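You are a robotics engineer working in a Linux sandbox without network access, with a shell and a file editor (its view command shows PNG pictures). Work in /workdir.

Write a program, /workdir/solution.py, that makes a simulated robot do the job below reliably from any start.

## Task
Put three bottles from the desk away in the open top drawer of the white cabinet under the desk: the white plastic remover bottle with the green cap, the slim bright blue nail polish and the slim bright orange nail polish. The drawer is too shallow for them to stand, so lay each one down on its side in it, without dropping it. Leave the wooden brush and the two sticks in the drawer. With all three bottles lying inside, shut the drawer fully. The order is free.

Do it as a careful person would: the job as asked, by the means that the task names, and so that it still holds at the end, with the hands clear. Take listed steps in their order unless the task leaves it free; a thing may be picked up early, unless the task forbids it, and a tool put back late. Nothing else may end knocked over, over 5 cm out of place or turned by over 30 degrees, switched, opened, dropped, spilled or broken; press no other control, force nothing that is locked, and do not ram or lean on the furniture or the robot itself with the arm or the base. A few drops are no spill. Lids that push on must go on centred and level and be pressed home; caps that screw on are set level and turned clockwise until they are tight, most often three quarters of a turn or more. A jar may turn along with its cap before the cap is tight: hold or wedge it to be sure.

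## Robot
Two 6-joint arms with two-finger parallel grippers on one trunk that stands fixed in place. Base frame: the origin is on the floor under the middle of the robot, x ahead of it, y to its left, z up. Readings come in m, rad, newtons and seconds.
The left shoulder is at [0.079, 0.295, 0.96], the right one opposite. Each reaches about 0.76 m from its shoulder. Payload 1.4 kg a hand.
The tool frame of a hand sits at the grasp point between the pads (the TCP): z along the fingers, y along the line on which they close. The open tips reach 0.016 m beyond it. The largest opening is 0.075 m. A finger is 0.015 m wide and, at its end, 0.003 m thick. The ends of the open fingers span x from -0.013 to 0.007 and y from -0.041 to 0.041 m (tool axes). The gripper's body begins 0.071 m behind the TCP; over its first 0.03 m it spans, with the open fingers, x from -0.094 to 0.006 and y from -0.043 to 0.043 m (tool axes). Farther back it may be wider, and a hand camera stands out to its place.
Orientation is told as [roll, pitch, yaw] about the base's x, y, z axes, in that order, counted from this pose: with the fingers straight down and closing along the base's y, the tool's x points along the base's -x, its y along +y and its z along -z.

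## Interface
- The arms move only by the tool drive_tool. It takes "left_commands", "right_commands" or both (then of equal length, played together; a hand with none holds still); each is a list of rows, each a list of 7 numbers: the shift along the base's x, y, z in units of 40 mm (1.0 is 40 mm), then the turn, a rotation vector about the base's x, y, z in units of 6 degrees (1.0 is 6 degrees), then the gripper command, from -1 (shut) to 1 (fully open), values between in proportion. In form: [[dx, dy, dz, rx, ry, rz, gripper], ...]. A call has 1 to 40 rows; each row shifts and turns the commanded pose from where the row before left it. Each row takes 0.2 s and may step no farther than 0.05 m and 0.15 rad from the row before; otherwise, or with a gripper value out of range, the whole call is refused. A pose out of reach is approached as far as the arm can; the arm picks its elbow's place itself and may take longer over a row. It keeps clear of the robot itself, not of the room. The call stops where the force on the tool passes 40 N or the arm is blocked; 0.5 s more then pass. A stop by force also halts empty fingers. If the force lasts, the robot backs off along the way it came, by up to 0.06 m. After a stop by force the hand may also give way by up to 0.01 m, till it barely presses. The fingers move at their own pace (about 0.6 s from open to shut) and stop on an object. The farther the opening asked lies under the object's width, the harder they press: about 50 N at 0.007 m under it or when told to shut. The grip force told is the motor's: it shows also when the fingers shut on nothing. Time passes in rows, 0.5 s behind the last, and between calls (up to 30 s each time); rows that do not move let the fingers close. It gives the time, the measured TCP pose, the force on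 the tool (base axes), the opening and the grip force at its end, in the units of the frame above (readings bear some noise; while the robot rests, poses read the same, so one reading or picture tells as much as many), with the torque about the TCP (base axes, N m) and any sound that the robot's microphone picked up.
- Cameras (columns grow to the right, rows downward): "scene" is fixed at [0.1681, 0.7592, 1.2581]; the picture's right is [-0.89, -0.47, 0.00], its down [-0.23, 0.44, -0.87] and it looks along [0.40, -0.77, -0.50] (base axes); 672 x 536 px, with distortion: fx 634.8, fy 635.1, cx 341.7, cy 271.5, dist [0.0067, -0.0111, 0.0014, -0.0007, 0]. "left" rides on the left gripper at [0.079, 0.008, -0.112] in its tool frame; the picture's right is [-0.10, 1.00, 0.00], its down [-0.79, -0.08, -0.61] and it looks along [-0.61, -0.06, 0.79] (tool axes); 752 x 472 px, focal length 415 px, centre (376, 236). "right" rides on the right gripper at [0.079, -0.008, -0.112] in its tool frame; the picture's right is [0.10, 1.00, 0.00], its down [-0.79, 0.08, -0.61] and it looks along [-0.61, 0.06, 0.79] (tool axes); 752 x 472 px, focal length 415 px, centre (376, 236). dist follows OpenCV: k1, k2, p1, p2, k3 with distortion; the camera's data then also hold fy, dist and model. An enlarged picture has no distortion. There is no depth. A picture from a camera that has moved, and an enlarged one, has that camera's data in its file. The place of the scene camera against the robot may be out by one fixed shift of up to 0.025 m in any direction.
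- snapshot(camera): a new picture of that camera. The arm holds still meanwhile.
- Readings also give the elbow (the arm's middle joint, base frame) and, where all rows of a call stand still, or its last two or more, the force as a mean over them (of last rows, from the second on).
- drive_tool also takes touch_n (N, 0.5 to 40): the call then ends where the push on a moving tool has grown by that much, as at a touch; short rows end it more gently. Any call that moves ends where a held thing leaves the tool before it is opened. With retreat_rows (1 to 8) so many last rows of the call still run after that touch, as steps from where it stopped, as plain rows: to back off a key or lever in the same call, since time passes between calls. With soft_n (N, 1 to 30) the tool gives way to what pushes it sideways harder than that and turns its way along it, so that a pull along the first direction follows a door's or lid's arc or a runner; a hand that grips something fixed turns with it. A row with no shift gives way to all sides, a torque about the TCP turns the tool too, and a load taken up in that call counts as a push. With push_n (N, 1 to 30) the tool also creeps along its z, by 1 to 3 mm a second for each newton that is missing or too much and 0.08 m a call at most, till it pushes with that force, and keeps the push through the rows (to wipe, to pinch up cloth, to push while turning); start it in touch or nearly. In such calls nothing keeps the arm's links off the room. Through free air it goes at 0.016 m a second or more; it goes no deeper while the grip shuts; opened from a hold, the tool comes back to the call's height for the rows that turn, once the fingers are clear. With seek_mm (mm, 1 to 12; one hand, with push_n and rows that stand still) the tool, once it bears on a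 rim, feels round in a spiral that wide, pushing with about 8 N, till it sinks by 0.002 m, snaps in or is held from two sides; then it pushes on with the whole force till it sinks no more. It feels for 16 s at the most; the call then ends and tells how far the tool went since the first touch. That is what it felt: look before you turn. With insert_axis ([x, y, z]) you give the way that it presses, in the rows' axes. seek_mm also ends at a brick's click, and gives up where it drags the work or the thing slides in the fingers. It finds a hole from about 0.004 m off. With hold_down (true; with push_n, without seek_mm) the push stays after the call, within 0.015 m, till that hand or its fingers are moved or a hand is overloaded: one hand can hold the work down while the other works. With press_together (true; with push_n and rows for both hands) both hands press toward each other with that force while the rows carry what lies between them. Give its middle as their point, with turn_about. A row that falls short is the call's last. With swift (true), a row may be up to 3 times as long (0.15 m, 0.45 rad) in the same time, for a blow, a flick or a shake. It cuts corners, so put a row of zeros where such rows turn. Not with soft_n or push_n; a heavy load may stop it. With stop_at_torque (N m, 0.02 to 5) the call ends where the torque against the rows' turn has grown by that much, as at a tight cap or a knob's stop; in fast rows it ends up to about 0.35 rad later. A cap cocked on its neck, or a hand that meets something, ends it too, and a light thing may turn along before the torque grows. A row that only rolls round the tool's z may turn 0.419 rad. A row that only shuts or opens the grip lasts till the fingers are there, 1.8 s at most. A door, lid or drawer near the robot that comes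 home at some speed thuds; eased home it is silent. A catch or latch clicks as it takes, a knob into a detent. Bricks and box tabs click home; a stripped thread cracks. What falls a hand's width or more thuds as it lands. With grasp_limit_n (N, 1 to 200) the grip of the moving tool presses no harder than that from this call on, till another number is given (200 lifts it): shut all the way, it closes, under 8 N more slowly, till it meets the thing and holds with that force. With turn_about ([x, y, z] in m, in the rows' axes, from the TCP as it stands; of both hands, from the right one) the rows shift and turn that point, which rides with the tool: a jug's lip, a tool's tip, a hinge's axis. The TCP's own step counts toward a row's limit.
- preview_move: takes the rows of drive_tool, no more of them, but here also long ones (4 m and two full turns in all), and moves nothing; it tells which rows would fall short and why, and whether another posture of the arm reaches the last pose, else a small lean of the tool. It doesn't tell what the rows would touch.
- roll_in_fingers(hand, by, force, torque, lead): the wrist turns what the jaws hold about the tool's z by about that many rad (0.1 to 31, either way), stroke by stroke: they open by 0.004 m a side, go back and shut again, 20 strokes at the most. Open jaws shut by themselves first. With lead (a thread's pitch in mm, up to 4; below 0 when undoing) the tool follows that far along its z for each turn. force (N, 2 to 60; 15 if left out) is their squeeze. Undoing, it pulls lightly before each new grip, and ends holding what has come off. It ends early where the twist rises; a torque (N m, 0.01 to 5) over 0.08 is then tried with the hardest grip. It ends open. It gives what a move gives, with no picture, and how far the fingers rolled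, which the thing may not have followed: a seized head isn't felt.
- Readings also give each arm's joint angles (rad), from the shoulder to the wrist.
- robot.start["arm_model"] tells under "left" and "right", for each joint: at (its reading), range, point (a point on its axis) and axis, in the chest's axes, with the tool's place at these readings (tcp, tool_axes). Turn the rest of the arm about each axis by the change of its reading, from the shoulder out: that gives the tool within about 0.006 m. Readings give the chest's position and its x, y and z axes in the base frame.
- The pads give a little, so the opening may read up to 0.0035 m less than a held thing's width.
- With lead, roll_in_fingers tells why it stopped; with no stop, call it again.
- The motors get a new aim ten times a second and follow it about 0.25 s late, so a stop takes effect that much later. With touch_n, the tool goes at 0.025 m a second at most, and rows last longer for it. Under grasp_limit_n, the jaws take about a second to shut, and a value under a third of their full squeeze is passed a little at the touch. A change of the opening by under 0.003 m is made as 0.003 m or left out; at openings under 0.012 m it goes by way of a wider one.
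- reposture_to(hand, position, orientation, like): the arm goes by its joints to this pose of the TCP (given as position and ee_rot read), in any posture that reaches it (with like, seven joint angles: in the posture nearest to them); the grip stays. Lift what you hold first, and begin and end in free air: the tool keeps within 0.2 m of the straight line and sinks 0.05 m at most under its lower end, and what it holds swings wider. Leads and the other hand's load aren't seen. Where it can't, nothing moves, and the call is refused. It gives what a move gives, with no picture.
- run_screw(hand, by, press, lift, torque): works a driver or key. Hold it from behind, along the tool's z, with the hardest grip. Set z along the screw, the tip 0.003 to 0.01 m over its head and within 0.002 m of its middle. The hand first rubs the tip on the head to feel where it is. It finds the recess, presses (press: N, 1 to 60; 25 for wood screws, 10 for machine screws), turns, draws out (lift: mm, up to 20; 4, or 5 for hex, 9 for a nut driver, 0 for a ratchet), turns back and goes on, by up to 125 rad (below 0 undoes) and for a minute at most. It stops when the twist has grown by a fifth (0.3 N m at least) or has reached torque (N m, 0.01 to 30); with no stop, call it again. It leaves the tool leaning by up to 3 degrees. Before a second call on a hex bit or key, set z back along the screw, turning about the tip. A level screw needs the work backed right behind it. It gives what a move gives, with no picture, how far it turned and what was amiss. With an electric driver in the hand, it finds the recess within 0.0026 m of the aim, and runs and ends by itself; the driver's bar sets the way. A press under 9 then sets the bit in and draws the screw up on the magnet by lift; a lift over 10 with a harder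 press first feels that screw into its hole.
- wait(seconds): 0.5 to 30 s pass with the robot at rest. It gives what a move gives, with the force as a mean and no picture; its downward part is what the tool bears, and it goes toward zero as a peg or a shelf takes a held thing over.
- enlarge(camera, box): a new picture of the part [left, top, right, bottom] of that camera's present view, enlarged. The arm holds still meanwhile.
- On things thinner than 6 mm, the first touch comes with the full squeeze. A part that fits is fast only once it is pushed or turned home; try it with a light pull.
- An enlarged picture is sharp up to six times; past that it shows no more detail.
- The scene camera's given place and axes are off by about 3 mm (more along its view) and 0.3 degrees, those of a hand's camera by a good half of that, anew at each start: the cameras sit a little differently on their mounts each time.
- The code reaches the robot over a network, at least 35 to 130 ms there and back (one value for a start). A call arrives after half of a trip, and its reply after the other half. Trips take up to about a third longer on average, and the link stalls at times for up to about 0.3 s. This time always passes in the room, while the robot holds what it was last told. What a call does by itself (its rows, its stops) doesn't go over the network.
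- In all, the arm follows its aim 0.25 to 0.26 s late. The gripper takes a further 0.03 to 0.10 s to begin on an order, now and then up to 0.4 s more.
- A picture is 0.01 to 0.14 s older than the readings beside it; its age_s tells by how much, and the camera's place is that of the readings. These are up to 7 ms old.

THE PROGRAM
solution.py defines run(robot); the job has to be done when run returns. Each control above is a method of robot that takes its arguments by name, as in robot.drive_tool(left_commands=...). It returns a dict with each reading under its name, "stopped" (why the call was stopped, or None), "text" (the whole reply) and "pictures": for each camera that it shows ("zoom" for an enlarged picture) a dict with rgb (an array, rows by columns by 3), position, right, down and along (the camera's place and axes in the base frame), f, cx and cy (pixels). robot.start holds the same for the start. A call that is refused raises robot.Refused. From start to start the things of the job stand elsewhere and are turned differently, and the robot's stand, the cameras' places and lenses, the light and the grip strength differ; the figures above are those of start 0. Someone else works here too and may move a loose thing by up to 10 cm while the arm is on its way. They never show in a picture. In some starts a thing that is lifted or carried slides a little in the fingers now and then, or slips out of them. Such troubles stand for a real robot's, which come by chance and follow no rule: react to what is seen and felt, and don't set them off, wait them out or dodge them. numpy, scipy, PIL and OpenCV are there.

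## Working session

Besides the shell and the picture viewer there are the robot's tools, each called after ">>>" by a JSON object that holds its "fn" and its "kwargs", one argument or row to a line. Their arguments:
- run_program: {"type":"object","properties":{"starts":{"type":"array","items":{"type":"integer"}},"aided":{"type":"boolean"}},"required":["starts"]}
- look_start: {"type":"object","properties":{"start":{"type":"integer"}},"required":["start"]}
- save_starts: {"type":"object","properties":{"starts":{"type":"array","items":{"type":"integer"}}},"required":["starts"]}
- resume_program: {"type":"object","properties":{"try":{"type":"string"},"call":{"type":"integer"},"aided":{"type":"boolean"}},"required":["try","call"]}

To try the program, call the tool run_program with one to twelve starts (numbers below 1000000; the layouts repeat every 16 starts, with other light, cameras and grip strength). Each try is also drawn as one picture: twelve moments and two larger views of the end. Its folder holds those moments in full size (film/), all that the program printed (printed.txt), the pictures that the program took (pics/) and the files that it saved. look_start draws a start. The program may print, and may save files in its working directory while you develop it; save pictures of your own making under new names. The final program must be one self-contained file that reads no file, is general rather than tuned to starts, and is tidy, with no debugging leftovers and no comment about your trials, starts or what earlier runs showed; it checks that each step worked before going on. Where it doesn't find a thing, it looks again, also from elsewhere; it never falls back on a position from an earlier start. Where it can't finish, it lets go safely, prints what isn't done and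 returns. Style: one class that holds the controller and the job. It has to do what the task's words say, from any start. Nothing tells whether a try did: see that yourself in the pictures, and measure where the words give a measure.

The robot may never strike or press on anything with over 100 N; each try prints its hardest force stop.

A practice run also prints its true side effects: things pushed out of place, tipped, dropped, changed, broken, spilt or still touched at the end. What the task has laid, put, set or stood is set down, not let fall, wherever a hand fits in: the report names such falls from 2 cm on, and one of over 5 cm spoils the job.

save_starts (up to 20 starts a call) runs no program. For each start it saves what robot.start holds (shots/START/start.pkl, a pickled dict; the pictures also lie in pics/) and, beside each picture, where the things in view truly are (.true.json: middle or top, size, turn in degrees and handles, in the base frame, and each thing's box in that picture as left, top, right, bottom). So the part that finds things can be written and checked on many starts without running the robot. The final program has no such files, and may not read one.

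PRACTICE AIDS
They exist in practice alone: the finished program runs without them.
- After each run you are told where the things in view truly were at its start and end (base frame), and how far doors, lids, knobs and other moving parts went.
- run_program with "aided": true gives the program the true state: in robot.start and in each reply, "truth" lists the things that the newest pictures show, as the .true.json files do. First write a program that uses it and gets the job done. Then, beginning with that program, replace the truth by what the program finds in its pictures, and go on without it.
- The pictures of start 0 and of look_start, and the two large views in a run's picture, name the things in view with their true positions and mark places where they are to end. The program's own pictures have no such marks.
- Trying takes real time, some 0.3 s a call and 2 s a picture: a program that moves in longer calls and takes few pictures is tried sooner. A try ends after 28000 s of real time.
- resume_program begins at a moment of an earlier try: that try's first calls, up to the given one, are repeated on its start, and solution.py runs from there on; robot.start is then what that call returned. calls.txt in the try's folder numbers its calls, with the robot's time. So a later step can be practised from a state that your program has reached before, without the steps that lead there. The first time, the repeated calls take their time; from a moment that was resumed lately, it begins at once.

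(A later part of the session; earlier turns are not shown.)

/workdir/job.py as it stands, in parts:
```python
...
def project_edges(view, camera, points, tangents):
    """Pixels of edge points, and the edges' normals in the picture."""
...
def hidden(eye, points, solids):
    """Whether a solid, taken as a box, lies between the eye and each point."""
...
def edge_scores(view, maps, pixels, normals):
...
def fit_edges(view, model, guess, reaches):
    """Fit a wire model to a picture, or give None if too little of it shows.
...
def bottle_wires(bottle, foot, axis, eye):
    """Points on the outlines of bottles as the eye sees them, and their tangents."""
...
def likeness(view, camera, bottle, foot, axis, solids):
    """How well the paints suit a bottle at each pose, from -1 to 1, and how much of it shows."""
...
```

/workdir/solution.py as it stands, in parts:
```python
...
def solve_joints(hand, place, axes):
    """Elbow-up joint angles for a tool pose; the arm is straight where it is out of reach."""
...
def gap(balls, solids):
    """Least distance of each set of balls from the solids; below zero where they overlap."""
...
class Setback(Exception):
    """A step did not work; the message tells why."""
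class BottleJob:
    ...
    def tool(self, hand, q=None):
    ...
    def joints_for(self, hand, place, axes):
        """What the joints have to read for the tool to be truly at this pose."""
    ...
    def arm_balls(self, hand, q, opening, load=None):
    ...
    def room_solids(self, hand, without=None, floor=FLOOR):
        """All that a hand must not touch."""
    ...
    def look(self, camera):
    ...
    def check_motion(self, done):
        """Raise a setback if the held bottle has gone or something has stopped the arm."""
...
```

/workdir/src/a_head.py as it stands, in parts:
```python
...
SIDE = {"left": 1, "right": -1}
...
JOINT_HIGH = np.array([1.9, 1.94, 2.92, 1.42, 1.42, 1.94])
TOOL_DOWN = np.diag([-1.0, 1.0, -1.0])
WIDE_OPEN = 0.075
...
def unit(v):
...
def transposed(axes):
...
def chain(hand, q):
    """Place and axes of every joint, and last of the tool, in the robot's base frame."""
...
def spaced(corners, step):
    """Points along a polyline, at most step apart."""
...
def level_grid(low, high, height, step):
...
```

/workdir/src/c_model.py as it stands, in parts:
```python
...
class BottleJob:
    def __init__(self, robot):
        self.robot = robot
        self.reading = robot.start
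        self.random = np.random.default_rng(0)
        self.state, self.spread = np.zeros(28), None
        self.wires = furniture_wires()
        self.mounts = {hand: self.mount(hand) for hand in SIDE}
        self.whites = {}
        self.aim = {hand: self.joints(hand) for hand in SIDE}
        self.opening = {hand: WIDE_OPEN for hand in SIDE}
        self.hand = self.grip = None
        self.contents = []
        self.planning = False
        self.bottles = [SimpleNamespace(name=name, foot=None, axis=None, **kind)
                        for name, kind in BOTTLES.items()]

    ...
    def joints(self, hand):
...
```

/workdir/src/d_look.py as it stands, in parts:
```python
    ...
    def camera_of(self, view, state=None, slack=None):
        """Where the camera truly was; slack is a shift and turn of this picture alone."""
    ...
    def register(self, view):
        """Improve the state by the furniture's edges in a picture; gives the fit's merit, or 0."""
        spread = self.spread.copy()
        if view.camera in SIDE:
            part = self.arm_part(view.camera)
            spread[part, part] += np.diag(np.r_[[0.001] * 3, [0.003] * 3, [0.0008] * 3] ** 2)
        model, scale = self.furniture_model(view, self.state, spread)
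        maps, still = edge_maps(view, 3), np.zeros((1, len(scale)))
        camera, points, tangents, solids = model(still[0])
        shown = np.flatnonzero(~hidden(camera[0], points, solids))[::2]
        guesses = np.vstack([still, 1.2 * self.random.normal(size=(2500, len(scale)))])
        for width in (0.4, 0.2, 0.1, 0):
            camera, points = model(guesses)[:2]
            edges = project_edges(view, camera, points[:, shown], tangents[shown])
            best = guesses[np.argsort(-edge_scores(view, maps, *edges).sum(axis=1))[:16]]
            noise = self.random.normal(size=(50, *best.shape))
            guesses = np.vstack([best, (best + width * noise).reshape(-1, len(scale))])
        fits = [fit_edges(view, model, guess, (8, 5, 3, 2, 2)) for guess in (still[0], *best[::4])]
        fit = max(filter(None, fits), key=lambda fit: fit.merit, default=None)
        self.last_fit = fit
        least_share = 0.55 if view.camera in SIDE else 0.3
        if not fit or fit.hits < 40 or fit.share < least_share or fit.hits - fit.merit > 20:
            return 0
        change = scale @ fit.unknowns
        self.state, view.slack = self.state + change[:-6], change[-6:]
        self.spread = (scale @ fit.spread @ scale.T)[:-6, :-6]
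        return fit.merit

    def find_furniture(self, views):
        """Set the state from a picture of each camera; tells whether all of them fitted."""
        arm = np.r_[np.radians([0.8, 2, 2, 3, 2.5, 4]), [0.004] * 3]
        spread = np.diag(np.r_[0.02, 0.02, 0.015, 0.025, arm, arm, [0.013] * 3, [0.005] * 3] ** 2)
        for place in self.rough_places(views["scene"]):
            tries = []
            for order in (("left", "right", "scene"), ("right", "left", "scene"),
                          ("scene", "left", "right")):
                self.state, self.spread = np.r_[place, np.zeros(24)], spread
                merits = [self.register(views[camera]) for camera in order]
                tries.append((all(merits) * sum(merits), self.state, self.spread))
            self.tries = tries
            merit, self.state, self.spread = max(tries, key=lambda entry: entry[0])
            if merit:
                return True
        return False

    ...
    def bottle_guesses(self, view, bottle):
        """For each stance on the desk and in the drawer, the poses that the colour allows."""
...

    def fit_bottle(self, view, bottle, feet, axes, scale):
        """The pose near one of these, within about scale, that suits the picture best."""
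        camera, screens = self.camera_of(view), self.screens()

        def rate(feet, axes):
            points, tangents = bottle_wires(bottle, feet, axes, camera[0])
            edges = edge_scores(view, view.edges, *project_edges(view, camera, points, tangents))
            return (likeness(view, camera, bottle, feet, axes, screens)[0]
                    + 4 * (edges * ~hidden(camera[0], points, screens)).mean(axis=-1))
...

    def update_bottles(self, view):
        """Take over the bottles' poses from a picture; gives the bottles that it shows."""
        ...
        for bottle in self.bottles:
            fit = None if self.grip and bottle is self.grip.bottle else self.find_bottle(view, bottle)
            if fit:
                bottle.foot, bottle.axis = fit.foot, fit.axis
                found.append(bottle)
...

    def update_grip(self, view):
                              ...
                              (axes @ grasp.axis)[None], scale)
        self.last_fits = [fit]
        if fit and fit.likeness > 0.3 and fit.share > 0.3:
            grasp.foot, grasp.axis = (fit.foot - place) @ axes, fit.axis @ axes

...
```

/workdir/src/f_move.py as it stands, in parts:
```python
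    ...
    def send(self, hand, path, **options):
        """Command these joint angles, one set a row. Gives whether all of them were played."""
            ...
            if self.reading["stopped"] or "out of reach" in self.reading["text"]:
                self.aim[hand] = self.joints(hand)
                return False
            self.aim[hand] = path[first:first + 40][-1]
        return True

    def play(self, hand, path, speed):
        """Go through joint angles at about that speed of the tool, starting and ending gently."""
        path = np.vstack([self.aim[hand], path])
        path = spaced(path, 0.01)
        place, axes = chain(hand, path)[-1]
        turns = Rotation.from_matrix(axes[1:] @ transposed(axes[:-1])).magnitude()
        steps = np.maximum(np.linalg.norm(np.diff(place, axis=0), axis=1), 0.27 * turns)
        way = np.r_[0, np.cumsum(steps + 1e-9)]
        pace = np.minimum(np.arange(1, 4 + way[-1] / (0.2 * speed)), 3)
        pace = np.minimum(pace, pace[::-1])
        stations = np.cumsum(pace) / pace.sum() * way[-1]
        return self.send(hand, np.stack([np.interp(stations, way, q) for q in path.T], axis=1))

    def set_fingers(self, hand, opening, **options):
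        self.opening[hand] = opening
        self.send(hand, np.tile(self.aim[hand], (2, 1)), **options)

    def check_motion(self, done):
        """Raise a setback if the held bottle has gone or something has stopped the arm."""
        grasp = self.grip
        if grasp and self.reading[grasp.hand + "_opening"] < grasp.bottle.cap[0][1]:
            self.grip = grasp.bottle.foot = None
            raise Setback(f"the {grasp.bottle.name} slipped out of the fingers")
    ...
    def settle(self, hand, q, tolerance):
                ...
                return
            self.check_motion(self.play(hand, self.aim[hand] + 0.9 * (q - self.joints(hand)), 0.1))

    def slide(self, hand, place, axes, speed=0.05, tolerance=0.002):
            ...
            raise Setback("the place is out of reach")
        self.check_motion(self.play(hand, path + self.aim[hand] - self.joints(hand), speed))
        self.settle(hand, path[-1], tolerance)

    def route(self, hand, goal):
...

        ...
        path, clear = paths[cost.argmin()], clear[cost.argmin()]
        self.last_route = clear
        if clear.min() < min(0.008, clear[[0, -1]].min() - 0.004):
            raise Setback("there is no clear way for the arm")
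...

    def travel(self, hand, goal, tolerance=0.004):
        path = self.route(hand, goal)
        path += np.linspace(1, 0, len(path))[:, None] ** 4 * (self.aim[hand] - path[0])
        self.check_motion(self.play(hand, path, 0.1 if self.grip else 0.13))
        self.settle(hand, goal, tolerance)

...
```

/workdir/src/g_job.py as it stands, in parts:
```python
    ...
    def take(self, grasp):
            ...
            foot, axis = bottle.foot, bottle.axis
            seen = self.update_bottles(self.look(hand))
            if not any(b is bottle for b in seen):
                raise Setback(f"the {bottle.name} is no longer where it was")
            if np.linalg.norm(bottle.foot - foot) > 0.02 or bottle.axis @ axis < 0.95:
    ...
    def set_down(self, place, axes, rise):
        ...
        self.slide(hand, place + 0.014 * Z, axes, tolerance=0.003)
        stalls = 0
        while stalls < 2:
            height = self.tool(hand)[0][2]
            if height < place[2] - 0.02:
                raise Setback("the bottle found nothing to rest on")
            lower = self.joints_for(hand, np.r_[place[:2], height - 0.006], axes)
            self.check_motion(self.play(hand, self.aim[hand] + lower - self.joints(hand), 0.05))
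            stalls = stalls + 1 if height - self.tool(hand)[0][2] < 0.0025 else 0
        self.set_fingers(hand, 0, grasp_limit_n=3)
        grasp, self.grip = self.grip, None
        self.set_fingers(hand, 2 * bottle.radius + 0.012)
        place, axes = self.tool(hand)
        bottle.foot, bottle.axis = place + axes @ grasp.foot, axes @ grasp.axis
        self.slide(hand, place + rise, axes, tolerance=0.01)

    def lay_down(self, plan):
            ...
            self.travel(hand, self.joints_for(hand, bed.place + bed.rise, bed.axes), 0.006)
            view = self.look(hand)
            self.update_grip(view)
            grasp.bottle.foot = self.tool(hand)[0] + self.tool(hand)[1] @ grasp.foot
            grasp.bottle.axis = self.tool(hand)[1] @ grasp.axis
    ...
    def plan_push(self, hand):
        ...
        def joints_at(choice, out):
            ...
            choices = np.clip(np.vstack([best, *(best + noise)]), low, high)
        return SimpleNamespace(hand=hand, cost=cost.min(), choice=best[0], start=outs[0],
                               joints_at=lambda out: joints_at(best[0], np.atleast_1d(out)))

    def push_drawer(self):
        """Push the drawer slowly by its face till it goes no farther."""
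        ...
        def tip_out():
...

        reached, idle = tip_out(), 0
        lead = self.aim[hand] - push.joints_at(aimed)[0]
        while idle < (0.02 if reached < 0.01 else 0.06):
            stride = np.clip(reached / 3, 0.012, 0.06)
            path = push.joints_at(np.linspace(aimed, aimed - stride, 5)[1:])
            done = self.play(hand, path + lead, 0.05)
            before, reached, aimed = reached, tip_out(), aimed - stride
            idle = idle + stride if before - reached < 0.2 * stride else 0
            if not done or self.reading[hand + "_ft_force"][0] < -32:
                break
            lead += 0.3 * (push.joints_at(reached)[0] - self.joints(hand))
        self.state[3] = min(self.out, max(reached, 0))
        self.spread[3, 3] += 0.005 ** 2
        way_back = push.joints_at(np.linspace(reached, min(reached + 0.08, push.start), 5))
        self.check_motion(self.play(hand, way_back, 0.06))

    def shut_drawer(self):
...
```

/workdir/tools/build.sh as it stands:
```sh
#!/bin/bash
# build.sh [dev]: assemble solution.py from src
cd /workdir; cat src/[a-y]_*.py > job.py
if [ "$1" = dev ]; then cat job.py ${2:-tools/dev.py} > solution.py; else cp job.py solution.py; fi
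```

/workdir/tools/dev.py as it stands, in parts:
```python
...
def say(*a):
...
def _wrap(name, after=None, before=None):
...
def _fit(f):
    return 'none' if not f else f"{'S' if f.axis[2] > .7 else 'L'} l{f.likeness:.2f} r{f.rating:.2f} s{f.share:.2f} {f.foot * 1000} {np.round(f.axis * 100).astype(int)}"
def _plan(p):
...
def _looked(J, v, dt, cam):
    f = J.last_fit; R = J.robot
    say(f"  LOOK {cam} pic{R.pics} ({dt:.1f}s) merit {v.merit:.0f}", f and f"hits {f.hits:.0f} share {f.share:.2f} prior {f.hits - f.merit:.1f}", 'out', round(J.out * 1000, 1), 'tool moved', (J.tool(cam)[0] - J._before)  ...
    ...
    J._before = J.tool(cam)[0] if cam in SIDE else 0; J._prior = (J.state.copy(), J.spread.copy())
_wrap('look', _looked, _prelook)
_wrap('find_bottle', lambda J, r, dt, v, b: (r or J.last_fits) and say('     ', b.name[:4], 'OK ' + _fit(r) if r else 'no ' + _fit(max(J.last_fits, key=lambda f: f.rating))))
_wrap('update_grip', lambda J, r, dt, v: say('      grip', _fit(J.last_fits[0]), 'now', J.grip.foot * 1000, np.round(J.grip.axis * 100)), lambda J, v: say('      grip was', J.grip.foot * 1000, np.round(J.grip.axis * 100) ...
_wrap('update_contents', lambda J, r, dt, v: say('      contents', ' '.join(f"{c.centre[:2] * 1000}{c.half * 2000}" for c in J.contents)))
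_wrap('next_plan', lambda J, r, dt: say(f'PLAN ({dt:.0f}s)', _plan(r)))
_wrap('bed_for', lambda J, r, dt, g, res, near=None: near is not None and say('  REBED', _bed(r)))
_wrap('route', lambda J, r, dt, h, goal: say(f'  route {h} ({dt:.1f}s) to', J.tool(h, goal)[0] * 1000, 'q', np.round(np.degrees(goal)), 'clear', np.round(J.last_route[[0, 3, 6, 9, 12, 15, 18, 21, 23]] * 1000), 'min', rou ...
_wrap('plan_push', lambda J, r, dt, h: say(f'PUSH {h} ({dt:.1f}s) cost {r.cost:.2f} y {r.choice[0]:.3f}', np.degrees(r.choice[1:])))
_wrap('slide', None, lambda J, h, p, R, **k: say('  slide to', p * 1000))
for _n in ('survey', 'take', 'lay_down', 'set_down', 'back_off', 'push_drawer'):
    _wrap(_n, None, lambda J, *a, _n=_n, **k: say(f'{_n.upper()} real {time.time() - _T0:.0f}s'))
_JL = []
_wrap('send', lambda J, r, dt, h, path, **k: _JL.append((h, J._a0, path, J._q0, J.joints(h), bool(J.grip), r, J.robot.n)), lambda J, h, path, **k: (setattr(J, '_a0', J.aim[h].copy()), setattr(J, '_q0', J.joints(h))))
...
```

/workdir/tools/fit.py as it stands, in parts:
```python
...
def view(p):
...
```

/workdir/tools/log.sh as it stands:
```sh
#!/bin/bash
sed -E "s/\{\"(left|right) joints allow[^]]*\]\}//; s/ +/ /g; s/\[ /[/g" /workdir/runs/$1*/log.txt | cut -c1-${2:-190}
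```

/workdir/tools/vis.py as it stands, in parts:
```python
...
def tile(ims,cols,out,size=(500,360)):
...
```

```bash
cd /workdir; export OMP_NUM_THREADS=1 OPENBLAS_NUM_THREADS=1; python3 - <<'E'
def sub(f,a,b,n=1):
    s=open(f).read(); assert s.count(a)>=1,(f,a); open(f,'w').write(s.replace(a,b))
sub('src/a_head.py','''TOOL_DOWN =''','''JOINT_STICK = np.radians([0.19, 0.72, 0.36, 0.36, 0.25, 0.23])
TOOL_DOWN =''')
sub('src/c_model.py','''        self.opening = {''','''        self.strain = {hand: np.zeros(6) for hand in SIDE}
        self.opening = {''')
s=open('src/d_look.py').read()
old=s[s.index('    def fit_bottle('):s.index('    def update_bottles(')]
new='''    def fit_bottle(self, view, bottle, feet, axes, scale=None):
        """The pose near one of these, within about scale, that suits the picture best."""
        camera, screens = self.camera_of(view), self.screens()
        if scale is None:
            sway = [0.01] * 3 if axes[0, 2] > 0.7 else [0.15, 0.15, 0.06]
            scale = np.diag([0.006, 0.006, 0.003] + sway)

        def rate(feet, axes):
            points, tangents = bottle_wires(bottle, feet, axes, camera[0])
            edges = edge_scores(view, view.edges, *project_edges(view, camera, points, tangents))
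            return (likeness(view, camera, bottle, feet, axes, screens)[0]
                    + 4 * (edges * ~hidden(camera[0], points, screens)).mean(axis=-1))

        def posed(unknowns, i):
            change = unknowns @ scale.T
            axis = unit(axes[i] + change[..., 3:])
            return feet[i] + change[..., :3] + bottle.mark * (axes[i] - axis), axis

        def model(unknowns):
            return camera, *bottle_wires(bottle, *posed(unknowns, origin[0]), camera[0]), screens

        origin = np.argsort(-likeness(view, camera, bottle, feet, axes, screens)[0])[:1500]
        origin = np.resize(origin[np.argsort(-rate(feet[origin], axes[origin]))], 12)
        unknowns = np.zeros((12, scale.shape[1]))
        for width in (0.8, 0.4, 0.2):
            noise = self.random.normal(size=(30, *unknowns.shape)) * width
            unknowns = np.vstack([unknowns, *(unknowns + noise)])
            origin = np.tile(origin, 31)
            keep = np.argsort(0.01 * (unknowns ** 2).sum(axis=1) - rate(*posed(unknowns, origin)))[:12]
            unknowns, origin = unknowns[keep], origin[keep]
        fit = fit_edges(view, model, unknowns[0], (3, 2, 2))
        if fit:
            fit.foot, fit.axis = posed(fit.unknowns, origin[0])
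            fit.rating = rate(fit.foot, fit.axis)
            fit.likeness, fit.in_sight = likeness(view, camera, bottle, fit.foot, fit.axis, screens)
        return fit

    def find_bottle(self, view, bottle):
        """The pose of a bottle that shows clearly, wherever it is, or None."""
        was_standing = bottle.foot is None or bottle.axis[2] > 0.7

        def worth(fit):
            return fit.rating + 0.2 * ((fit.axis[2] > 0.7) == was_standing)

        fits = [self.fit_bottle(view, bottle, *poses) for poses in self.bottle_guesses(view, bottle)]
        fit = max(filter(None, fits), key=worth, default=None)
        return fit if fit and fit.likeness > 0.4 and worth(fit) > 1.6 else None

    def in_sight(self, view, bottle):
        """Whether the picture should show enough of the bottle where it was last seen."""
        return bottle.foot is not None and likeness(
            view, self.camera_of(view), bottle, bottle.foot, bottle.axis, self.screens())[1] > 0.2

    def confirm_bottle(self, view, bottle):
        """The pose of a bottle that shows poorly, if none around suits better than its old one."""
        if not self.in_sight(view, bottle):
            return None
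        fit = self.fit_bottle(view, bottle, bottle.foot[None], bottle.axis[None])
        if not fit or fit.likeness < 0.55 * fit.in_sight or fit.share < 0.37 or fit.hits < 12:
            return None
        around = level_grid(bottle.foot[:2] - 0.1, bottle.foot[:2] + 0.1, bottle.foot[2], 0.004)
        for other in self.bottles:
            if other.foot is not None:
                around = around[np.linalg.norm(around - other.foot, axis=1) > 0.02]
        rival = self.fit_bottle(view, bottle, around, np.tile(bottle.axis, (len(around), 1)))
        if rival and rival.rating > fit.rating + 0.1:
            fit = rival
        return fit if np.linalg.norm(fit.foot - bottle.foot) < 0.018 else None

'''
open('src/d_look.py','w').write(s.replace(old,new))
sub('src/d_look.py','''            fit = None if self.grip and bottle is self.grip.bottle else self.find_bottle(view, bottle)
            if fit:
                bottle.foot''','''            if self.grip and bottle is self.grip.bottle:
                continue
            fit = self.find_bottle(view, bottle) or self.confirm_bottle(view, bottle)
            if fit:
                bottle.foot''')
sub('src/d_look.py','''        self.last_fits = [fit]
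''','')
sub('src/d_look.py','''        self.last_fit = fit
''','')
sub('src/d_look.py','''            self.tries = tries
''','')
sub('src/f_move.py','''        self.last_route = clear
''','')
sub('src/f_move.py','''            self.aim[hand] = path[first:first + 40][-1]
''','''            for q in path[first:first + 40]:
                strain = self.strain[hand] + q - self.aim[hand]
                self.aim[hand], self.strain[hand] = q, np.clip(strain, -JOINT_STICK, JOINT_STICK)
''')
sub('src/f_move.py','''                self.aim[hand] = self.joints(hand)
''','''                self.aim[hand], self.strain[hand] = self.joints(hand), np.zeros(6)
''')
s=open('src/f_move.py').read()
old=s[s.index('    def play('):s.index('    def set_fingers(')]
new='''    def play(self, hand, path, speed):
        """Move the joints as the path tells, starting and ending gently, at about that speed.

        A joint sticks till its aim leads it by some strain, so that lead is added.
        """
        path = spaced(np.vstack([self.joints(hand), path]), 0.01)
        place, axes = chain(hand, path)[-1]
        turns = Rotation.from_matrix(axes[1:] @ transposed(axes[:-1])).magnitude()
        steps = np.maximum(np.linalg.norm(np.diff(place, axis=0), axis=1), 0.27 * turns)
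        way = np.r_[0, np.cumsum(steps + 1e-9)]
        pace = np.minimum(np.arange(1, 4 + way[-1] / (0.2 * speed)), 3)
        pace = np.minimum(pace, pace[::-1])
        stations = np.r_[0, np.cumsum(pace)] / pace.sum() * way[-1]
        path = np.stack([np.interp(stations, way, q) for q in path.T], axis=1)
        strain, aims = self.strain[hand], []
        offset = self.aim[hand] - strain - path[0]
        for q, step in zip(path[1:], np.diff(path, axis=0)):
            strain = np.clip(strain + np.clip(6 * step, -0.012, 0.012), -JOINT_STICK, JOINT_STICK)
            aims.append(q + offset + strain)
        return self.send(hand, np.array(aims))

'''
open('src/f_move.py','w').write(s.replace(old,new))
sub('src/f_move.py','''self.play(hand, self.aim[hand] + 0.9 * (q - self.joints(hand)), 0.1)''','''self.play(hand, q, 0.1)''')
sub('src/f_move.py','''self.play(hand, path + self.aim[hand] - self.joints(hand), speed)''','''self.play(hand, path, speed)''')
sub('src/f_move.py','''        path += np.linspace(1, 0, len(path))[:, None] ** 4 * (self.aim[hand] - path[0])
''','')
E
grep -n "self.play\|self.aim" src/*.py
```

```text
src/c_model.py:15:        self.aim = {hand: self.joints(hand) for hand in SIDE}
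src/f_move.py:7:            place, axes = chain(hand, np.vstack([self.aim[hand], path[first:first + 40]]))[-1]
src/f_move.py:13:                self.aim[hand], self.strain[hand] = self.joints(hand), np.zeros(6)
src/f_move.py:16:                strain = self.strain[hand] + q - self.aim[hand]
src/f_move.py:17:                self.aim[hand], self.strain[hand] = q, np.clip(strain, -JOINT_STICK, JOINT_STICK)
src/f_move.py:35:        offset = self.aim[hand] - strain - path[0]
src/f_move.py:43:        self.send(hand, np.tile(self.aim[hand], (2, 1)), **options)
src/f_move.py:62:            self.check_motion(self.play(hand, q, 0.1))
src/f_move.py:72:        self.check_motion(self.play(hand, path, speed))
src/f_move.py:110:        self.check_motion(self.play(hand, path, 0.1 if self.grip else 0.13))
src/g_job.py:20:                self.play(hand, solve_joints(hand, place + [-0.03, 0.04 * SIDE[hand], 0.02], axes), 0.1)
src/g_job.py:121:            self.check_motion(self.play(hand, self.aim[hand] + lower - self.joints(hand), 0.05))
src/g_job.py:250:        lead = self.aim[hand] - push.joints_at(aimed)[0]
src/g_job.py:254:            done = self.play(hand, path + lead, 0.05)
src/g_job.py:263:        self.check_motion(self.play(hand, way_back, 0.06))
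```

```bash
cd /workdir; export OMP_NUM_THREADS=1 OPENBLAS_NUM_THREADS=1; python3 - <<'E'
def sub(f,a,b,n=1):
    s=open(f).read(); assert s.count(a)>=1,(f,a); open(f,'w').write(s.replace(a,b))
sub('src/g_job.py','''self.play(hand, solve_joints(hand, place + [-0.03, 0.04 * SIDE[hand], 0.02], axes), 0.1)''','''place += [-0.03, 0.04 * SIDE[hand], 0.02]
                self.play(hand, solve_joints(hand, place, axes), 0.1)''')
sub('src/g_job.py','''        stalls = 0
        while stalls < 2:
            height = self.tool(hand)[0][2]
            if height < place[2] - 0.02:
                raise Setback("the bottle found nothing to rest on")
            lower = self.joints_for(hand, np.r_[place[:2], height - 0.006], axes)
            self.check_motion(self.play(hand, self.aim[hand] + lower - self.joints(hand), 0.05))
            stalls = stalls + 1 if height - self.tool(hand)[0][2] < 0.0025 else 0
        self.set_fingers(hand, 0, grasp_limit_n=3)
''','''        stalls = 0
        while stalls < 2:
            now = self.tool(hand)[0]
            if now[2] < place[2] - 0.02:
                raise Setback("the bottle found nothing to rest on")
            if stalls == 0:
                unloaded = self.aim[hand], self.strain[hand]
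            lower = np.r_[(place[:2] + now[:2]) / 2, now[2] - 0.006]
            self.check_motion(self.play(hand, self.joints_for(hand, lower, axes), 0.05))
            stalls = stalls + 1 if now[2] - self.tool(hand)[0][2] < 0.0025 else 0
        self.send(hand, unloaded[0][None])
        self.strain[hand] = unloaded[1]
        self.spread[3, 3] += 0.004 ** 2
        self.set_fingers(hand, 0, grasp_limit_n=3)
''')
sub('src/g_job.py','''        reached, idle = tip_out(), 0
        lead = self.aim[hand] - push.joints_at(aimed)[0]
        while idle < (0.02 if reached < 0.01 else 0.06):
            stride = np.clip(reached / 3, 0.012, 0.06)
            path = push.joints_at(np.linspace(aimed, aimed - stride, 5)[1:])
            done = self.play(hand, path + lead, 0.05)
            before, reached, aimed = reached, tip_out(), aimed - stride
            idle = idle + stride if before - reached < 0.2 * stride else 0
            if not done or self.reading[hand + "_ft_force"][0] < -32:
                break
            lead += 0.3 * (push.joints_at(reached)[0] - self.joints(hand))
        self.state[3] = min(self.out, max(reached, 0))
        self.spread[3, 3] += 0.005 ** 2
        way_back = push.joints_at(np.linspace(reached, min(reached + 0.08, push.start), 5))
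        self.check_motion(self.play(hand, way_back, 0.06))
''','''        reached, idle = tip_out(), 0
        while idle < (0.02 if reached < 0.01 else 0.06):
            stride = np.clip(reached / 3, 0.012, 0.06)
            path = push.joints_at(np.linspace(reached, reached - stride, 5))
            done = self.play(hand, path[1:] + 0.7 * (self.joints(hand) - path[0]), 0.05)
            before, reached = reached, tip_out()
            idle = idle + stride if before - reached < 0.2 * stride else 0
            if not done or self.reading[hand + "_ft_force"][0] < -32:
                break
        self.move_drawer(np.clip(reached, 0, self.out))
        way_back = push.joints_at(np.linspace(reached, min(reached + idle + 0.08, push.start), 5))
        self.check_motion(self.play(hand, way_back, 0.06))
''')
sub('src/g_job.py','''    def push_drawer(self):''','''    def move_drawer(self, out):
        """Note that the drawer, with all that is in it, has been pushed to this place."""
        shift = (self.out - out) * X
        for box in self.contents:
            box.centre = box.centre + shift
        for bottle in filter(self.stowed, self.bottles):
            bottle.foot = bottle.foot + shift
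        self.state[3] = out
        self.spread[3, 3] += 0.005 ** 2

    def push_drawer(self):''')
sub('src/g_job.py','''cost=cost.min(), choice=best[0], start''','''cost=cost.min(), start''')
sub('src/g_job.py','''            seen = self.update_bottles(self.look(hand))
            if not any(b is bottle for b in seen):
''','''            view = self.look(hand)
            if self.in_sight(view, bottle) and not any(b is bottle for b in self.update_bottles(view)):
''')
# dev harness without hooks
sub('tools/dev.py',"    f = J.last_fit; R = J.robot","    f = J.last_fit; R = J.robot")
sub('tools/dev.py',"_wrap('look', _looked, _prelook)","""_wrap('look', _looked, _prelook)
_FITS = []
_fe = fit_edges
def fit_edges(view, model, guess, reaches):
    f = _fe(view, model, guess, reaches)
    if f and len(reaches) == 5: _FITS.append(f)
    return f
_wrap('register', lambda J, r, dt, v: setattr(J, 'last_fit', max(_FITS, key=lambda f: f.merit, default=None)), lambda J, v: _FITS.clear())
_wrap('fit_bottle', lambda J, r, dt, *a, **k: r and J.last_fits.append(r))
_clear = lambda J, *a: setattr(J, 'last_fits', [])
_wrap('confirm_bottle', lambda J, r, dt, v, b: J.last_fits and say('     ', b.name[:4], 'CONF ' + _fit(r) if r else 'unconf ' + ' / '.join(map(_fit, J.last_fits))), _clear)
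_wrap('update_grip', None, _clear)""")
sub('tools/dev.py',"""lambda J, r, dt, v, b: (r or J.last_fits) and say('     ', b.name[:4], 'OK ' + _fit(r) if r else 'no ' + _fit(max(J.last_fits, key=lambda f: f.rating))))""","""lambda J, r, dt, v, b: r and say('     ', b.name[:4], 'OK ' + _fit(r)), _clear)""")
sub('tools/dev.py',"_fit(J.last_fits[0])","_fit(J.last_fits and J.last_fits[0])")
sub('tools/dev.py',"l{f.likeness:.2f} r","l{f.likeness:.2f}/{f.in_sight:.2f} r")
sub('tools/dev.py',"""'clear', np.round(J.last_route[[0, 3, 6, 9, 12, 15, 18, 21, 23]] * 1000), 'min', round(J.last_route.min() * 1000)))""","""'clear', np.round(gap(J.arm_balls(h, r, J.reading[h + '_opening']), J.room_solids(h, without=J.grip and J.grip.bottle))[[0, 3, 6, 9, 12, 15, 18, 21, 23]] * 1000)))""")
sub('tools/dev.py',"""cost {r.cost:.2f} y {r.choice[0]:.3f}', np.degrees(r.choice[1:])))""","""cost {r.cost:.2f}'))""")
E
tools/build.sh dev; python3 -c "import ast;ast.parse(open('solution.py').read())"; rm -f log.txt
```

```text
(no output)
```

>>> {"fn": "run_program", "kwargs": {
  "starts": [4,5,6,7],
  "aided": true
}}

```text
start 4: the program ran to its end; ended at 410 s after 154 calls; force stops 1, the hardest at 46 N; side effects: none; picture: runs/011_start4/film.png
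truly, at the start (base frame, m): tangerine nail polish middle [0.68, 0.035, 0.769], turned -90.0 degrees; top pedestal drawer inside top [0.643, 0.02, 0.49], turned -90.0 degrees; cobalt nail polish middle [0.73, -0.03, 0.769], turned -90.0 degrees; polish remover bottle middle [0.79, 0.092, 0.806], turned 143.0 degrees; top pedestal drawer middle [0.583, 0.02, 0.503], slid to 0.3 (shut 0.0, open 0.455); tangerine nail polish brush cap middle [0.68, 0.035, 0.783], turned -90.0 degrees
truly, at the end (base frame, m): top pedestal drawer middle [0.883, 0.02, 0.503], slid to 0.0 (shut 0.0, open 0.455)
truly, parts that move: top pedestal drawer slides from 0 (shut) to 455 (open) mm: 300 at the start, -0 to 300 on the way, 0 at the end; middle pedestal drawer slides from 0 (shut) to 455 (open) mm: 0 at the start, 0 to 0 on the way, 0 at the end; dryer switch turns from -11 (shut) to 11 (open) degrees: -11 at the start, -11 to -11 on the way, -11 at the end; dryer fan turns from 0 (shut) to 360 (open) degrees: 0 at the start, 0 to 0 on the way, 0 at the end; magnifier lens turns from 0 (shut) to 80 (open) degrees: 0 at the start, 0 to 0 on the way, 0 at the end; shaker switch turns from -11 (shut) to 11 (open) degrees: -11 at the start, -11 to -11 on the way, -11 at the end
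Trying again: the blue nail polish is no longer where it was.

start 5: the program ran to its end; ended at 262 s after 101 calls; force stops 0; side effects: none; picture: runs/011_start5/film.png
truly, at the start (base frame, m): tangerine nail polish middle [0.506, -0.315, 0.769], turned -135.0 degrees; top pedestal drawer inside top [0.469, -0.299, 0.49], turned -135.0 degrees; cobalt nail polish middle [0.495, -0.396, 0.769], turned -135.0 degrees; polish remover bottle middle [0.585, -0.276, 0.806], turned 124.0 degrees; top pedestal drawer middle [0.426, -0.256, 0.503], slid to 0.3 (shut 0.0, open 0.455); cobalt nail polish brush cap middle [0.495, -0.396, 0.783], turned -135.0 degrees; tangerine nail polish brush cap middle [0.506, -0.315, 0.783], turned -135.0 degrees; lid middle [0.585, -0.276, 0.867], turned 124.0 degrees; water jug middle [0.566, -0.636, 0.812], turned -135.0 degrees
truly, at the end (base frame, m): tangerine nail polish middle [0.481, -0.458, 0.503], turned -51.0 degrees; cobalt nail polish middle [0.721, -0.456, 0.503], turned -29.0 degrees; top pedestal drawer middle [0.638, -0.469, 0.503], slid to -0.0 (shut 0.0, open 0.455)
truly, parts that move: top pedestal drawer slides from 0 (shut) to 455 (open) mm: 300 at the start, -0 to 300 on the way, -0 at the end; middle pedestal drawer slides from 0 (shut) to 455 (open) mm: 0 at the start, 0 to 0 on the way, 0 at the end; magnifier lens turns from 0 (shut) to 80 (open) degrees: 0 at the start, 0 to 0 on the way, 0 at the end; shaker switch turns from -11 (shut) to 11 (open) degrees: -11 at the start, -11 to -11 on the way, -11 at the end

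start 6: the program ran to its end; ended at 273 s after 111 calls; force stops 1, the hardest at 40 N; side effects: none; picture: runs/011_start6/film.png
truly, at the start (base frame, m): tangerine nail polish middle [0.63, -0.015, 0.769], turned -90.0 degrees; top pedestal drawer inside top [0.593, -0.03, 0.49], turned -90.0 degrees; cobalt nail polish middle [0.68, -0.08, 0.769], turned -90.0 degrees; polish remover bottle middle [0.773, -0.019, 0.806], turned -86.0 degrees; top pedestal drawer middle [0.533, -0.03, 0.503], slid to 0.3 (shut 0.0, open 0.455); tangerine nail polish brush cap middle [0.63, -0.015, 0.783], turned -90.0 degrees; cobalt nail polish brush cap middle [0.68, -0.08, 0.783], turned -90.0 degrees
truly, at the end (base frame, m): tangerine nail polish middle [0.713, -0.141, 0.503], turned -4.0 degrees; cobalt nail polish middle [0.719, -0.045, 0.503], turned -131.0 degrees; polish remover bottle middle [0.861, -0.104, 0.514], turned 30.0 degrees; top pedestal drawer middle [0.833, -0.03, 0.503], slid to -0.0 (shut 0.0, open 0.455)
truly, parts that move: top pedestal drawer slides from 0 (shut) to 455 (open) mm: 300 at the start, -0 to 300 on the way, -0 at the end; magnifier lens turns from 0 (shut) to 80 (open) degrees: 0 at the start, 0 to 0 on the way, 0 at the end; middle pedestal drawer slides from 0 (shut) to 455 (open) mm: 0 at the start, 0 to 0 on the way, 0 at the end; shaker switch turns from -11 (shut) to 11 (open) degrees: -11 at the start, -11 to -11 on the way, -11 at the end; shaker cup slides from -8 (shut) to 8 (open) mm: 0 at the start, 0 to 0 on the way, 0 at the end

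start 7: the program ran to its end; ended at 275 s after 105 calls; force stops 1, the hardest at 40 N; side effects: none; picture: runs/011_start7/film.png
truly, at the start (base frame, m): tangerine nail polish middle [0.63, 0.085, 0.769], turned -90.0 degrees; top pedestal drawer inside top [0.593, 0.07, 0.49], turned -90.0 degrees; cobalt nail polish middle [0.68, 0.02, 0.769], turned -90.0 degrees; polish remover bottle middle [0.689, 0.295, 0.806], turned 89.0 degrees; top pedestal drawer middle [0.533, 0.07, 0.503], slid to 0.3 (shut 0.0, open 0.455); tangerine nail polish brush cap middle [0.63, 0.085, 0.783], turned -90.0 degrees; lid middle [0.689, 0.295, 0.867], turned 89.0 degrees; cobalt nail polish brush cap middle [0.68, 0.02, 0.783], turned -90.0 degrees
truly, at the end (base frame, m): top pedestal drawer middle [0.833, 0.07, 0.503], slid to 0.0 (shut 0.0, open 0.455); top chest drawer middle [0.15, -0.742, 0.81], slid to -0.0 (shut 0.0, open 0.343)
truly, parts that move: top pedestal drawer slides from 0 (shut) to 455 (open) mm: 300 at the start, -0 to 300 on the way, 0 at the end; middle pedestal drawer slides from 0 (shut) to 455 (open) mm: 0 at the start, 0 to 0 on the way, 0 at the end; magnifier lens turns from 0 (shut) to 80 (open) degrees: 0 at the start, 0 to 0 on the way, 0 at the end; dryer fan turns from 0 (shut) to 360 (open) degrees: 0 at the start, 0 to 0 on the way, 0 at the end; top chest drawer slides from 0 (shut) to 343 (open) mm: -0 at the start, -0 to -0 on the way, -0 at the end
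```

```bash
cd /workdir; for s in 4 6 7; do echo == $s; tools/log.sh 011_start$s 230 | grep -B6 -A3 stopped; done; tools/log.sh 011_start4 200 | grep -B8 -A1 PRINT
```

```text
== 4
 #144 t383 l n9 d [52.9 3.7 4.6] at [-123.1 172.3 553.1] F [-7.3, 0.4, 7.3] op 0.0 g0.0 
 #145 t385 l n7 d [35.8 2.3 4.1] at [-88.2 173.3 552.8] F [-5.3, -2.5, 4.9] op 0.0 g0.0 
 #146 t387 l n6 d [24.3 1.2 3.5] at [-64.4 173.5 553. ] F [-2.7, -2.3, -1.8] op 0.0 g0.1 
 #147 t389 l n5 d [16.5 0.7 2.9] at [-49.2 174. 552.3] F [-9.3, -1.3, 8.5] op 0.0 g0.1 
 #148 t390 l n5 d [11.6 0.2 2.8] at [-38.1 174.2 552.7] F [-6.1, -0.3, 2.5] op 0.0 g0.1 
 #149 t392 l n5 d [11.2 0.2 2.7] at [-17. 177.2 565.2] F [-11.6, 2.1, 10.5] op 0.0 g0.1 {'heard': 'click'}
 #150 t394 l n5 d [12.1 -1.1 -1.7] at [-18. 175.4 562.6] F [3.2, -1.0, -5.0] op 0.0 g0.0 {'stopped': 'stopped in row 4 (left hand): the force on the tool passed its limit at 46 N (the readings are from after the stop); the command
 #151 t397 l n12 d [-88.1 -7.9 1.8] at [-109.7 173.7 560.3] F [1.5, 0.7, -5.8] op 0.0 g0.0 {'stops so far': '1, the hardest at 46 N'}
 route left (0.7s) to [-130.4 11.3 751.7] q [-31. 64. 59. 32. -10. -22.] clear [90. 100. 114. 116. 96. 76. 69. 66. 65.]
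 #152 t402 l n22 d [-24.9 -159.1 180.2] at [-131.3 10.5 752.9] F [-10.4, 7.3, 0.9] op 75.0 g0.1 {'stops so far': '1, the hardest at 46 N'}
== 6
 #101 t248 r n9 d [54.4 -3.2 3.6] at [-126.6 -107.4 555.8] F [-7.8, -0.9, 6.6] op 0.0 g9.0 
 #102 t250 r n7 d [37. -1.5 3.2] at [-90.2 -108.2 554.8] F [-5.2, 0.3, 3.3] op 0.0 g9.5 
 #103 t252 r n6 d [24.7 -0.2 2.6] at [-66. -108.8 554.3] F [-6.8, 0.1, 3.6] op 0.0 g8.9 
 #104 t253 r n5 d [17. 0.5 2.5] at [-49.7 -109.4 553.9] F [-7.6, 0.0, 3.4] op 0.0 g9.3 
 #105 t255 r n5 d [11.5 1. 2. ] at [-38.7 -109.5 553.9] F [-5.5, -1.0, 3.5] op 0.0 g9.4 
 #106 t256 r n5 d [10. 0.7 0.4] at [-15.4 -108.1 564.6] F [-1.4, 0.3, -0.2] op 0.0 g9.0 
 #107 t258 r n5 d [12.2 1.1 -1.3] at [-12.2 -103.8 563.7] F [0.2, 1.3, -1.4] op 0.0 g0.0 {'stopped': 'stopped in row 5 (right hand): the force on the tool passed its limit at 40 N (the readings are from after the stop); the comman
 #108 t261 r n10 d [-77.5 3.8 -0.1] at [-90.3 -103.7 559.7] F [2.3, 0.1, -4.9] op 0.0 g0.0 {'stops so far': '1, the hardest at 40 N'}
 route right (0.7s) to [-124.5 -13.3 753.7] q [31. 55. 77. 24. 10. 23.] clear [49. 57. 76. 78. 74. 78. 84. 66. 60.]
 #109 t266 r n19 d [-31.9 87.2 186.9] at [-124.2 -12.8 756.6] F [-8.0, -5.6, 2.4] op 75.1 g0.1 {'stops so far': '1, the hardest at 40 N'}
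== 7
 #95 t250 l n9 d [55.5 2.4 4.5] at [-130.2 69.7 553.2] F [-6.6, 2.3, 5.8] op 0.0 g9.7 
 #96 t252 l n7 d [37.4 0.4 3.7] at [-92. 70.4 552.8] F [-6.4, 0.7, 4.6] op 0.0 g10.0 
 #97 t254 l n6 d [25.1 -0.7 3.3] at [-68.4 71. 552.1] F [-4.8, -0.1, 3.0] op 0.0 g9.6 
 #98 t255 l n5 d [17.5 -1.5 3.1] at [-49. 70.8 553.4] F [-6.5, 0.5, 4.5] op 0.0 g10.0 
 #99 t257 l n5 d [10.4 -1.6 0.8] at [-37.1 70.2 553.6] F [-5.3, -0.4, 3.3] op 0.0 g9.4 
 #100 t259 l n5 d [10.6 -1.6 1.2] at [-15.9 65.6 567.1] F [-9.3, 1.9, 7.1] op 0.0 g9.8 {'heard': 'click'}
 #101 t260 l n5 d [12.3 -0.7 -2.3] at [-17.9 63.7 562. ] F [0.7, -0.8, -0.1] op 0.0 g0.1 {'stopped': 'stopped in row 4 (left hand): the force on the tool passed its limit at 40 N (the readings are from after the stop); the command
 #102 t263 l n11 d [-88.9 -3.6 2.1] at [-107.9 63.2 560.8] F [1.7, -0.5, -3.1] op 0.0 g0.1 {'stops so far': '1, the hardest at 40 N'}
 route left (0.7s) to [-129. 8. 752.8] q [-29. 50. 88. 18. -10. -25.] clear [56. 57. 61. 61. 72. 72. 61. 68. 64.]
 #103 t269 l n21 d [-23.1 -56.1 195.1] at [-130.5 7.3 752.9] F [-4.8, 2.7, -1.3] op 74.7 g0.1 {'stops so far': '1, the hardest at 40 N'}
 LOOK left pic21 (1.8s) merit 214 hits 216 share 0.79 prior 1.8 out 299.0 tool moved [1.6 0.7 0.4]
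TAKE real 332s
 route left (0.7s) to [-20.8 -25.4 776.5] q [-30. 75. 75. -57. -13. 1.] clear [124. 127. 129. 93. 71. 66. 55. 35. 29.]
 #92 t245 l n19 d [214.7 -53.6 -14.4] at [-17.5 -26.9 774.3] F [-5.2, 2.6, 3.7] op 61.8 g0.0 
 #93 t246 l n4 d [-2. 1. 13.7] at [-20.7 -25.7 772.2] F [5.3, -3.0, -3.3] op 61.8 g0.0 
 #94 t248 l n4 d [-0.3 0.7 4.3] at [-20.9 -24.3 777.1] F [5.6, -2.8, -4.6] op 61.8 g0.0 
 LOOK left pic22 (1.5s) merit 0 hits 11 share 0.31 prior 1.1 out 299.0 tool moved [0. 0. 0.]
 blue unconf S l0.12/0.57 r0.66 s0.53 [43.1 -44.1 744.4] [0 0 100]
PRINT Trying again: the blue nail polish is no longer where it was.
BACK_OFF real 341s
```

```bash
cd /workdir; export OMP_NUM_THREADS=1 OPENBLAS_NUM_THREADS=1; tools/log.sh 011_start4 200 | grep -E "PLAN|grip|PRINT|LOOK|REBED|CONF|unconf" | cut -c1-150 | tail -62 | head -50; cd tools;  python3 show.py 011_start4 22 21
```

```text
 remo CONF S l0.64/0.94 r1.16 s0.51 [115.7 67.7 738.4] [0 0 100]
 LOOK right pic7 (1.9s) merit 0 hits 19 share 0.73 prior 1.9 out 299.8 tool moved [0. 0. 0.]
 blue CONF S l0.29/0.38 r0.94 s0.86 [58.2 -51.2 740.1] [0 0 100]
 remo CONF S l0.57/0.88 r0.96 s0.49 [113.1 70.3 738.5] [0 0 100]
 LOOK right pic8 (1.9s) merit 113 hits 116 share 0.57 prior 2.8 out 299.9 tool moved [-3.9 7.6 1.9]
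 grip was [28.1 -0. 5.4] [-100. -0. -9.]
 grip L l0.30/0.74 r1.09 s0.60 [-81.6 -136.6 604.8] [-56 80 23] now [31.3 0.6 5.4] [-99. 0. -16.]
 REBED bed [-82.9 -99.3] hd 123 tilt 12 lean -29 m 19 fall 11 place [-78.3 -105.5 514.7]
 LOOK right pic9 (2.1s) merit 285 hits 286 share 0.73 prior 0.9 out 299.3 tool moved [-0.4 -1.3 -0.3]
 LOOK scene pic10 (2.7s) merit 462 hits 462 share 0.69 prior 0.1 out 299.0 tool moved 
PLAN (1s) remover bottle left cost 5.74 slant 80 foot [87.6 0. 21.5] op 0.075 gm 9 | bed [-206.1 -62.4] hd 75 tilt 11 lean -9 m 18 fall 11 place [-201
 LOOK left pic11 (1.6s) merit 217 hits 219 share 0.80 prior 1.7 out 299.1 tool moved [2.1 0.5 0.7]
 LOOK left pic12 (1.9s) merit 0 None out 299.1 tool moved [0. 0. 0.]
 blue CONF S l0.42/0.42 r1.10 s0.69 [45.8 -48.3 740.8] [0 0 100]
 remo CONF S l0.68/0.94 r1.26 s0.50 [102.9 80.8 741.3] [0 0 100]
 LOOK left pic13 (1.5s) merit 0 None out 299.1 tool moved [0. 0. 0.]
 LOOK left pic14 (1.6s) merit 0 hits 65 share 0.52 prior 2.5 out 299.1 tool moved [0. 0. 0.]
 grip was [87.2 -0. 21.6] [-98. -0. -18.]
 grip L l-0.10/0.79 r0.20 s0.35 [-227.1 -127.4 601.8] [24 94 25] now [87.2 -0. 21.6] [-98. -0. -18.]
 REBED bed [-209.2 -67.2] hd 75 tilt 9 lean -6 m 18 fall 9 place [-204.4 -47.2 532.8]
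 LOOK left pic15 (2.1s) merit 283 hits 284 share 0.81 prior 1.5 out 299.0 tool moved [-0.8 -1.2 -0.6]
 LOOK scene pic16 (2.8s) merit 300 hits 300 share 0.45 prior 0.0 out 299.0 tool moved 
 oran unconf L l0.10/1.00 r0.10 s0.23 [-66.2 -123.7 502.5] [-37 93 -2]
 blue unconf S l0.02/1.00 r0.27 s0.48 [49.3 -50.6 741.5] [0 0 100]
 remo unconf L l-0.25/1.00 r-0.14 s0.33 [-224.1 -128.3 503.7] [30 94 15]
 LOOK left pic17 (1.8s) merit 43 hits 44 share 0.84 prior 0.2 out 299.0 tool moved [-0.7 -0.3 -0.2]
 LOOK scene pic18 (2.7s) merit 339 hits 339 share 0.51 prior 0.0 out 299.0 tool moved 
 oran unconf L l0.10/1.00 r0.11 s0.19 [-57.3 -117.8 502.4] [-43 90 2]
 blue unconf S l0.08/1.00 r0.35 s0.49 [49.5 -50.5 741.5] [0 0 100]
 remo unconf L l-0.17/1.00 r0.05 s0.36 [-227. -125.3 522. ] [35 93 -5]
PLAN (0s) NONE
 LOOK right pic19 (2.2s) merit 278 hits 278 share 0.72 prior 0.1 out 299.0 tool moved [-0.1 0. 0.1]
 LOOK scene pic20 (2.6s) merit 461 hits 461 share 0.69 prior 0.0 out 298.9 tool moved 
PLAN (1s) blue nail polish left cost 7.47 slant 85 foot [29.6 0. 5.6] op 0.062 gm 8 | bed [-83.3 106.3] hd -97 tilt 14 lean 27 m 13 fall 9 place [-83.
 LOOK left pic21 (1.8s) merit 214 hits 216 share 0.79 prior 1.8 out 299.0 tool moved [1.6 0.7 0.4]
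 LOOK left pic22 (1.5s) merit 0 hits 11 share 0.31 prior 1.1 out 299.0 tool moved [0. 0. 0.]
 blue unconf S l0.12/0.57 r0.66 s0.53 [43.1 -44.1 744.4] [0 0 100]
PRINT Trying again: the blue nail polish is no longer where it was.
 LOOK left pic23 (1.6s) merit 282 hits 282 share 0.81 prior 0.1 out 299.0 tool moved [0. 0.2 -0.1]
 LOOK scene pic24 (2.5s) merit 294 hits 294 share 0.44 prior 0.0 out 299.0 tool moved 
 oran unconf L l0.10/1.00 r0.12 s0.23 [-58.6 -127.2 502.8] [-39 92 -3]
 blue unconf S l0.10/1.00 r0.43 s0.50 [52.6 -48. 739.2] [0 0 100]
 remo unconf L l-0.26/1.00 r-0.02 s0.33 [-219.5 -139.1 515.5] [27 96 -1]
 LOOK left pic25 (1.6s) merit 42 hits 42 share 0.81 prior 0.6 out 299.0 tool moved [-1.2 -0.5 -0.4]
 LOOK scene pic26 (2.6s) merit 343 hits 343 share 0.51 prior 0.0 out 299.0 tool moved 
 oran unconf L l0.10/1.00 r0.14 s0.26 [-56.6 -128.2 500.6] [-42 91 2]
 blue unconf S l0.10/1.00 r0.36 s0.49 [52.5 -48. 739.2] [0 0 100]
 remo unconf L l-0.27/1.00 r0.05 s0.37 [-223.7 -136.9 517.6] [32 95 -3]
PLAN (0s) blue nail polish right cost 8.53 slant 70 foot [27.2 -0. 13.1] op 0.062 gm 17 | bed [-112.6 -119.1] hd 129 tilt 18 lean -17 m 5 fall 8 place
 LOOK right pic27 (1.6s) merit 234 hits 234 share 0.73 prior 0.3 out 299.0 tool moved [0.4 -0.2 0.2]
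```

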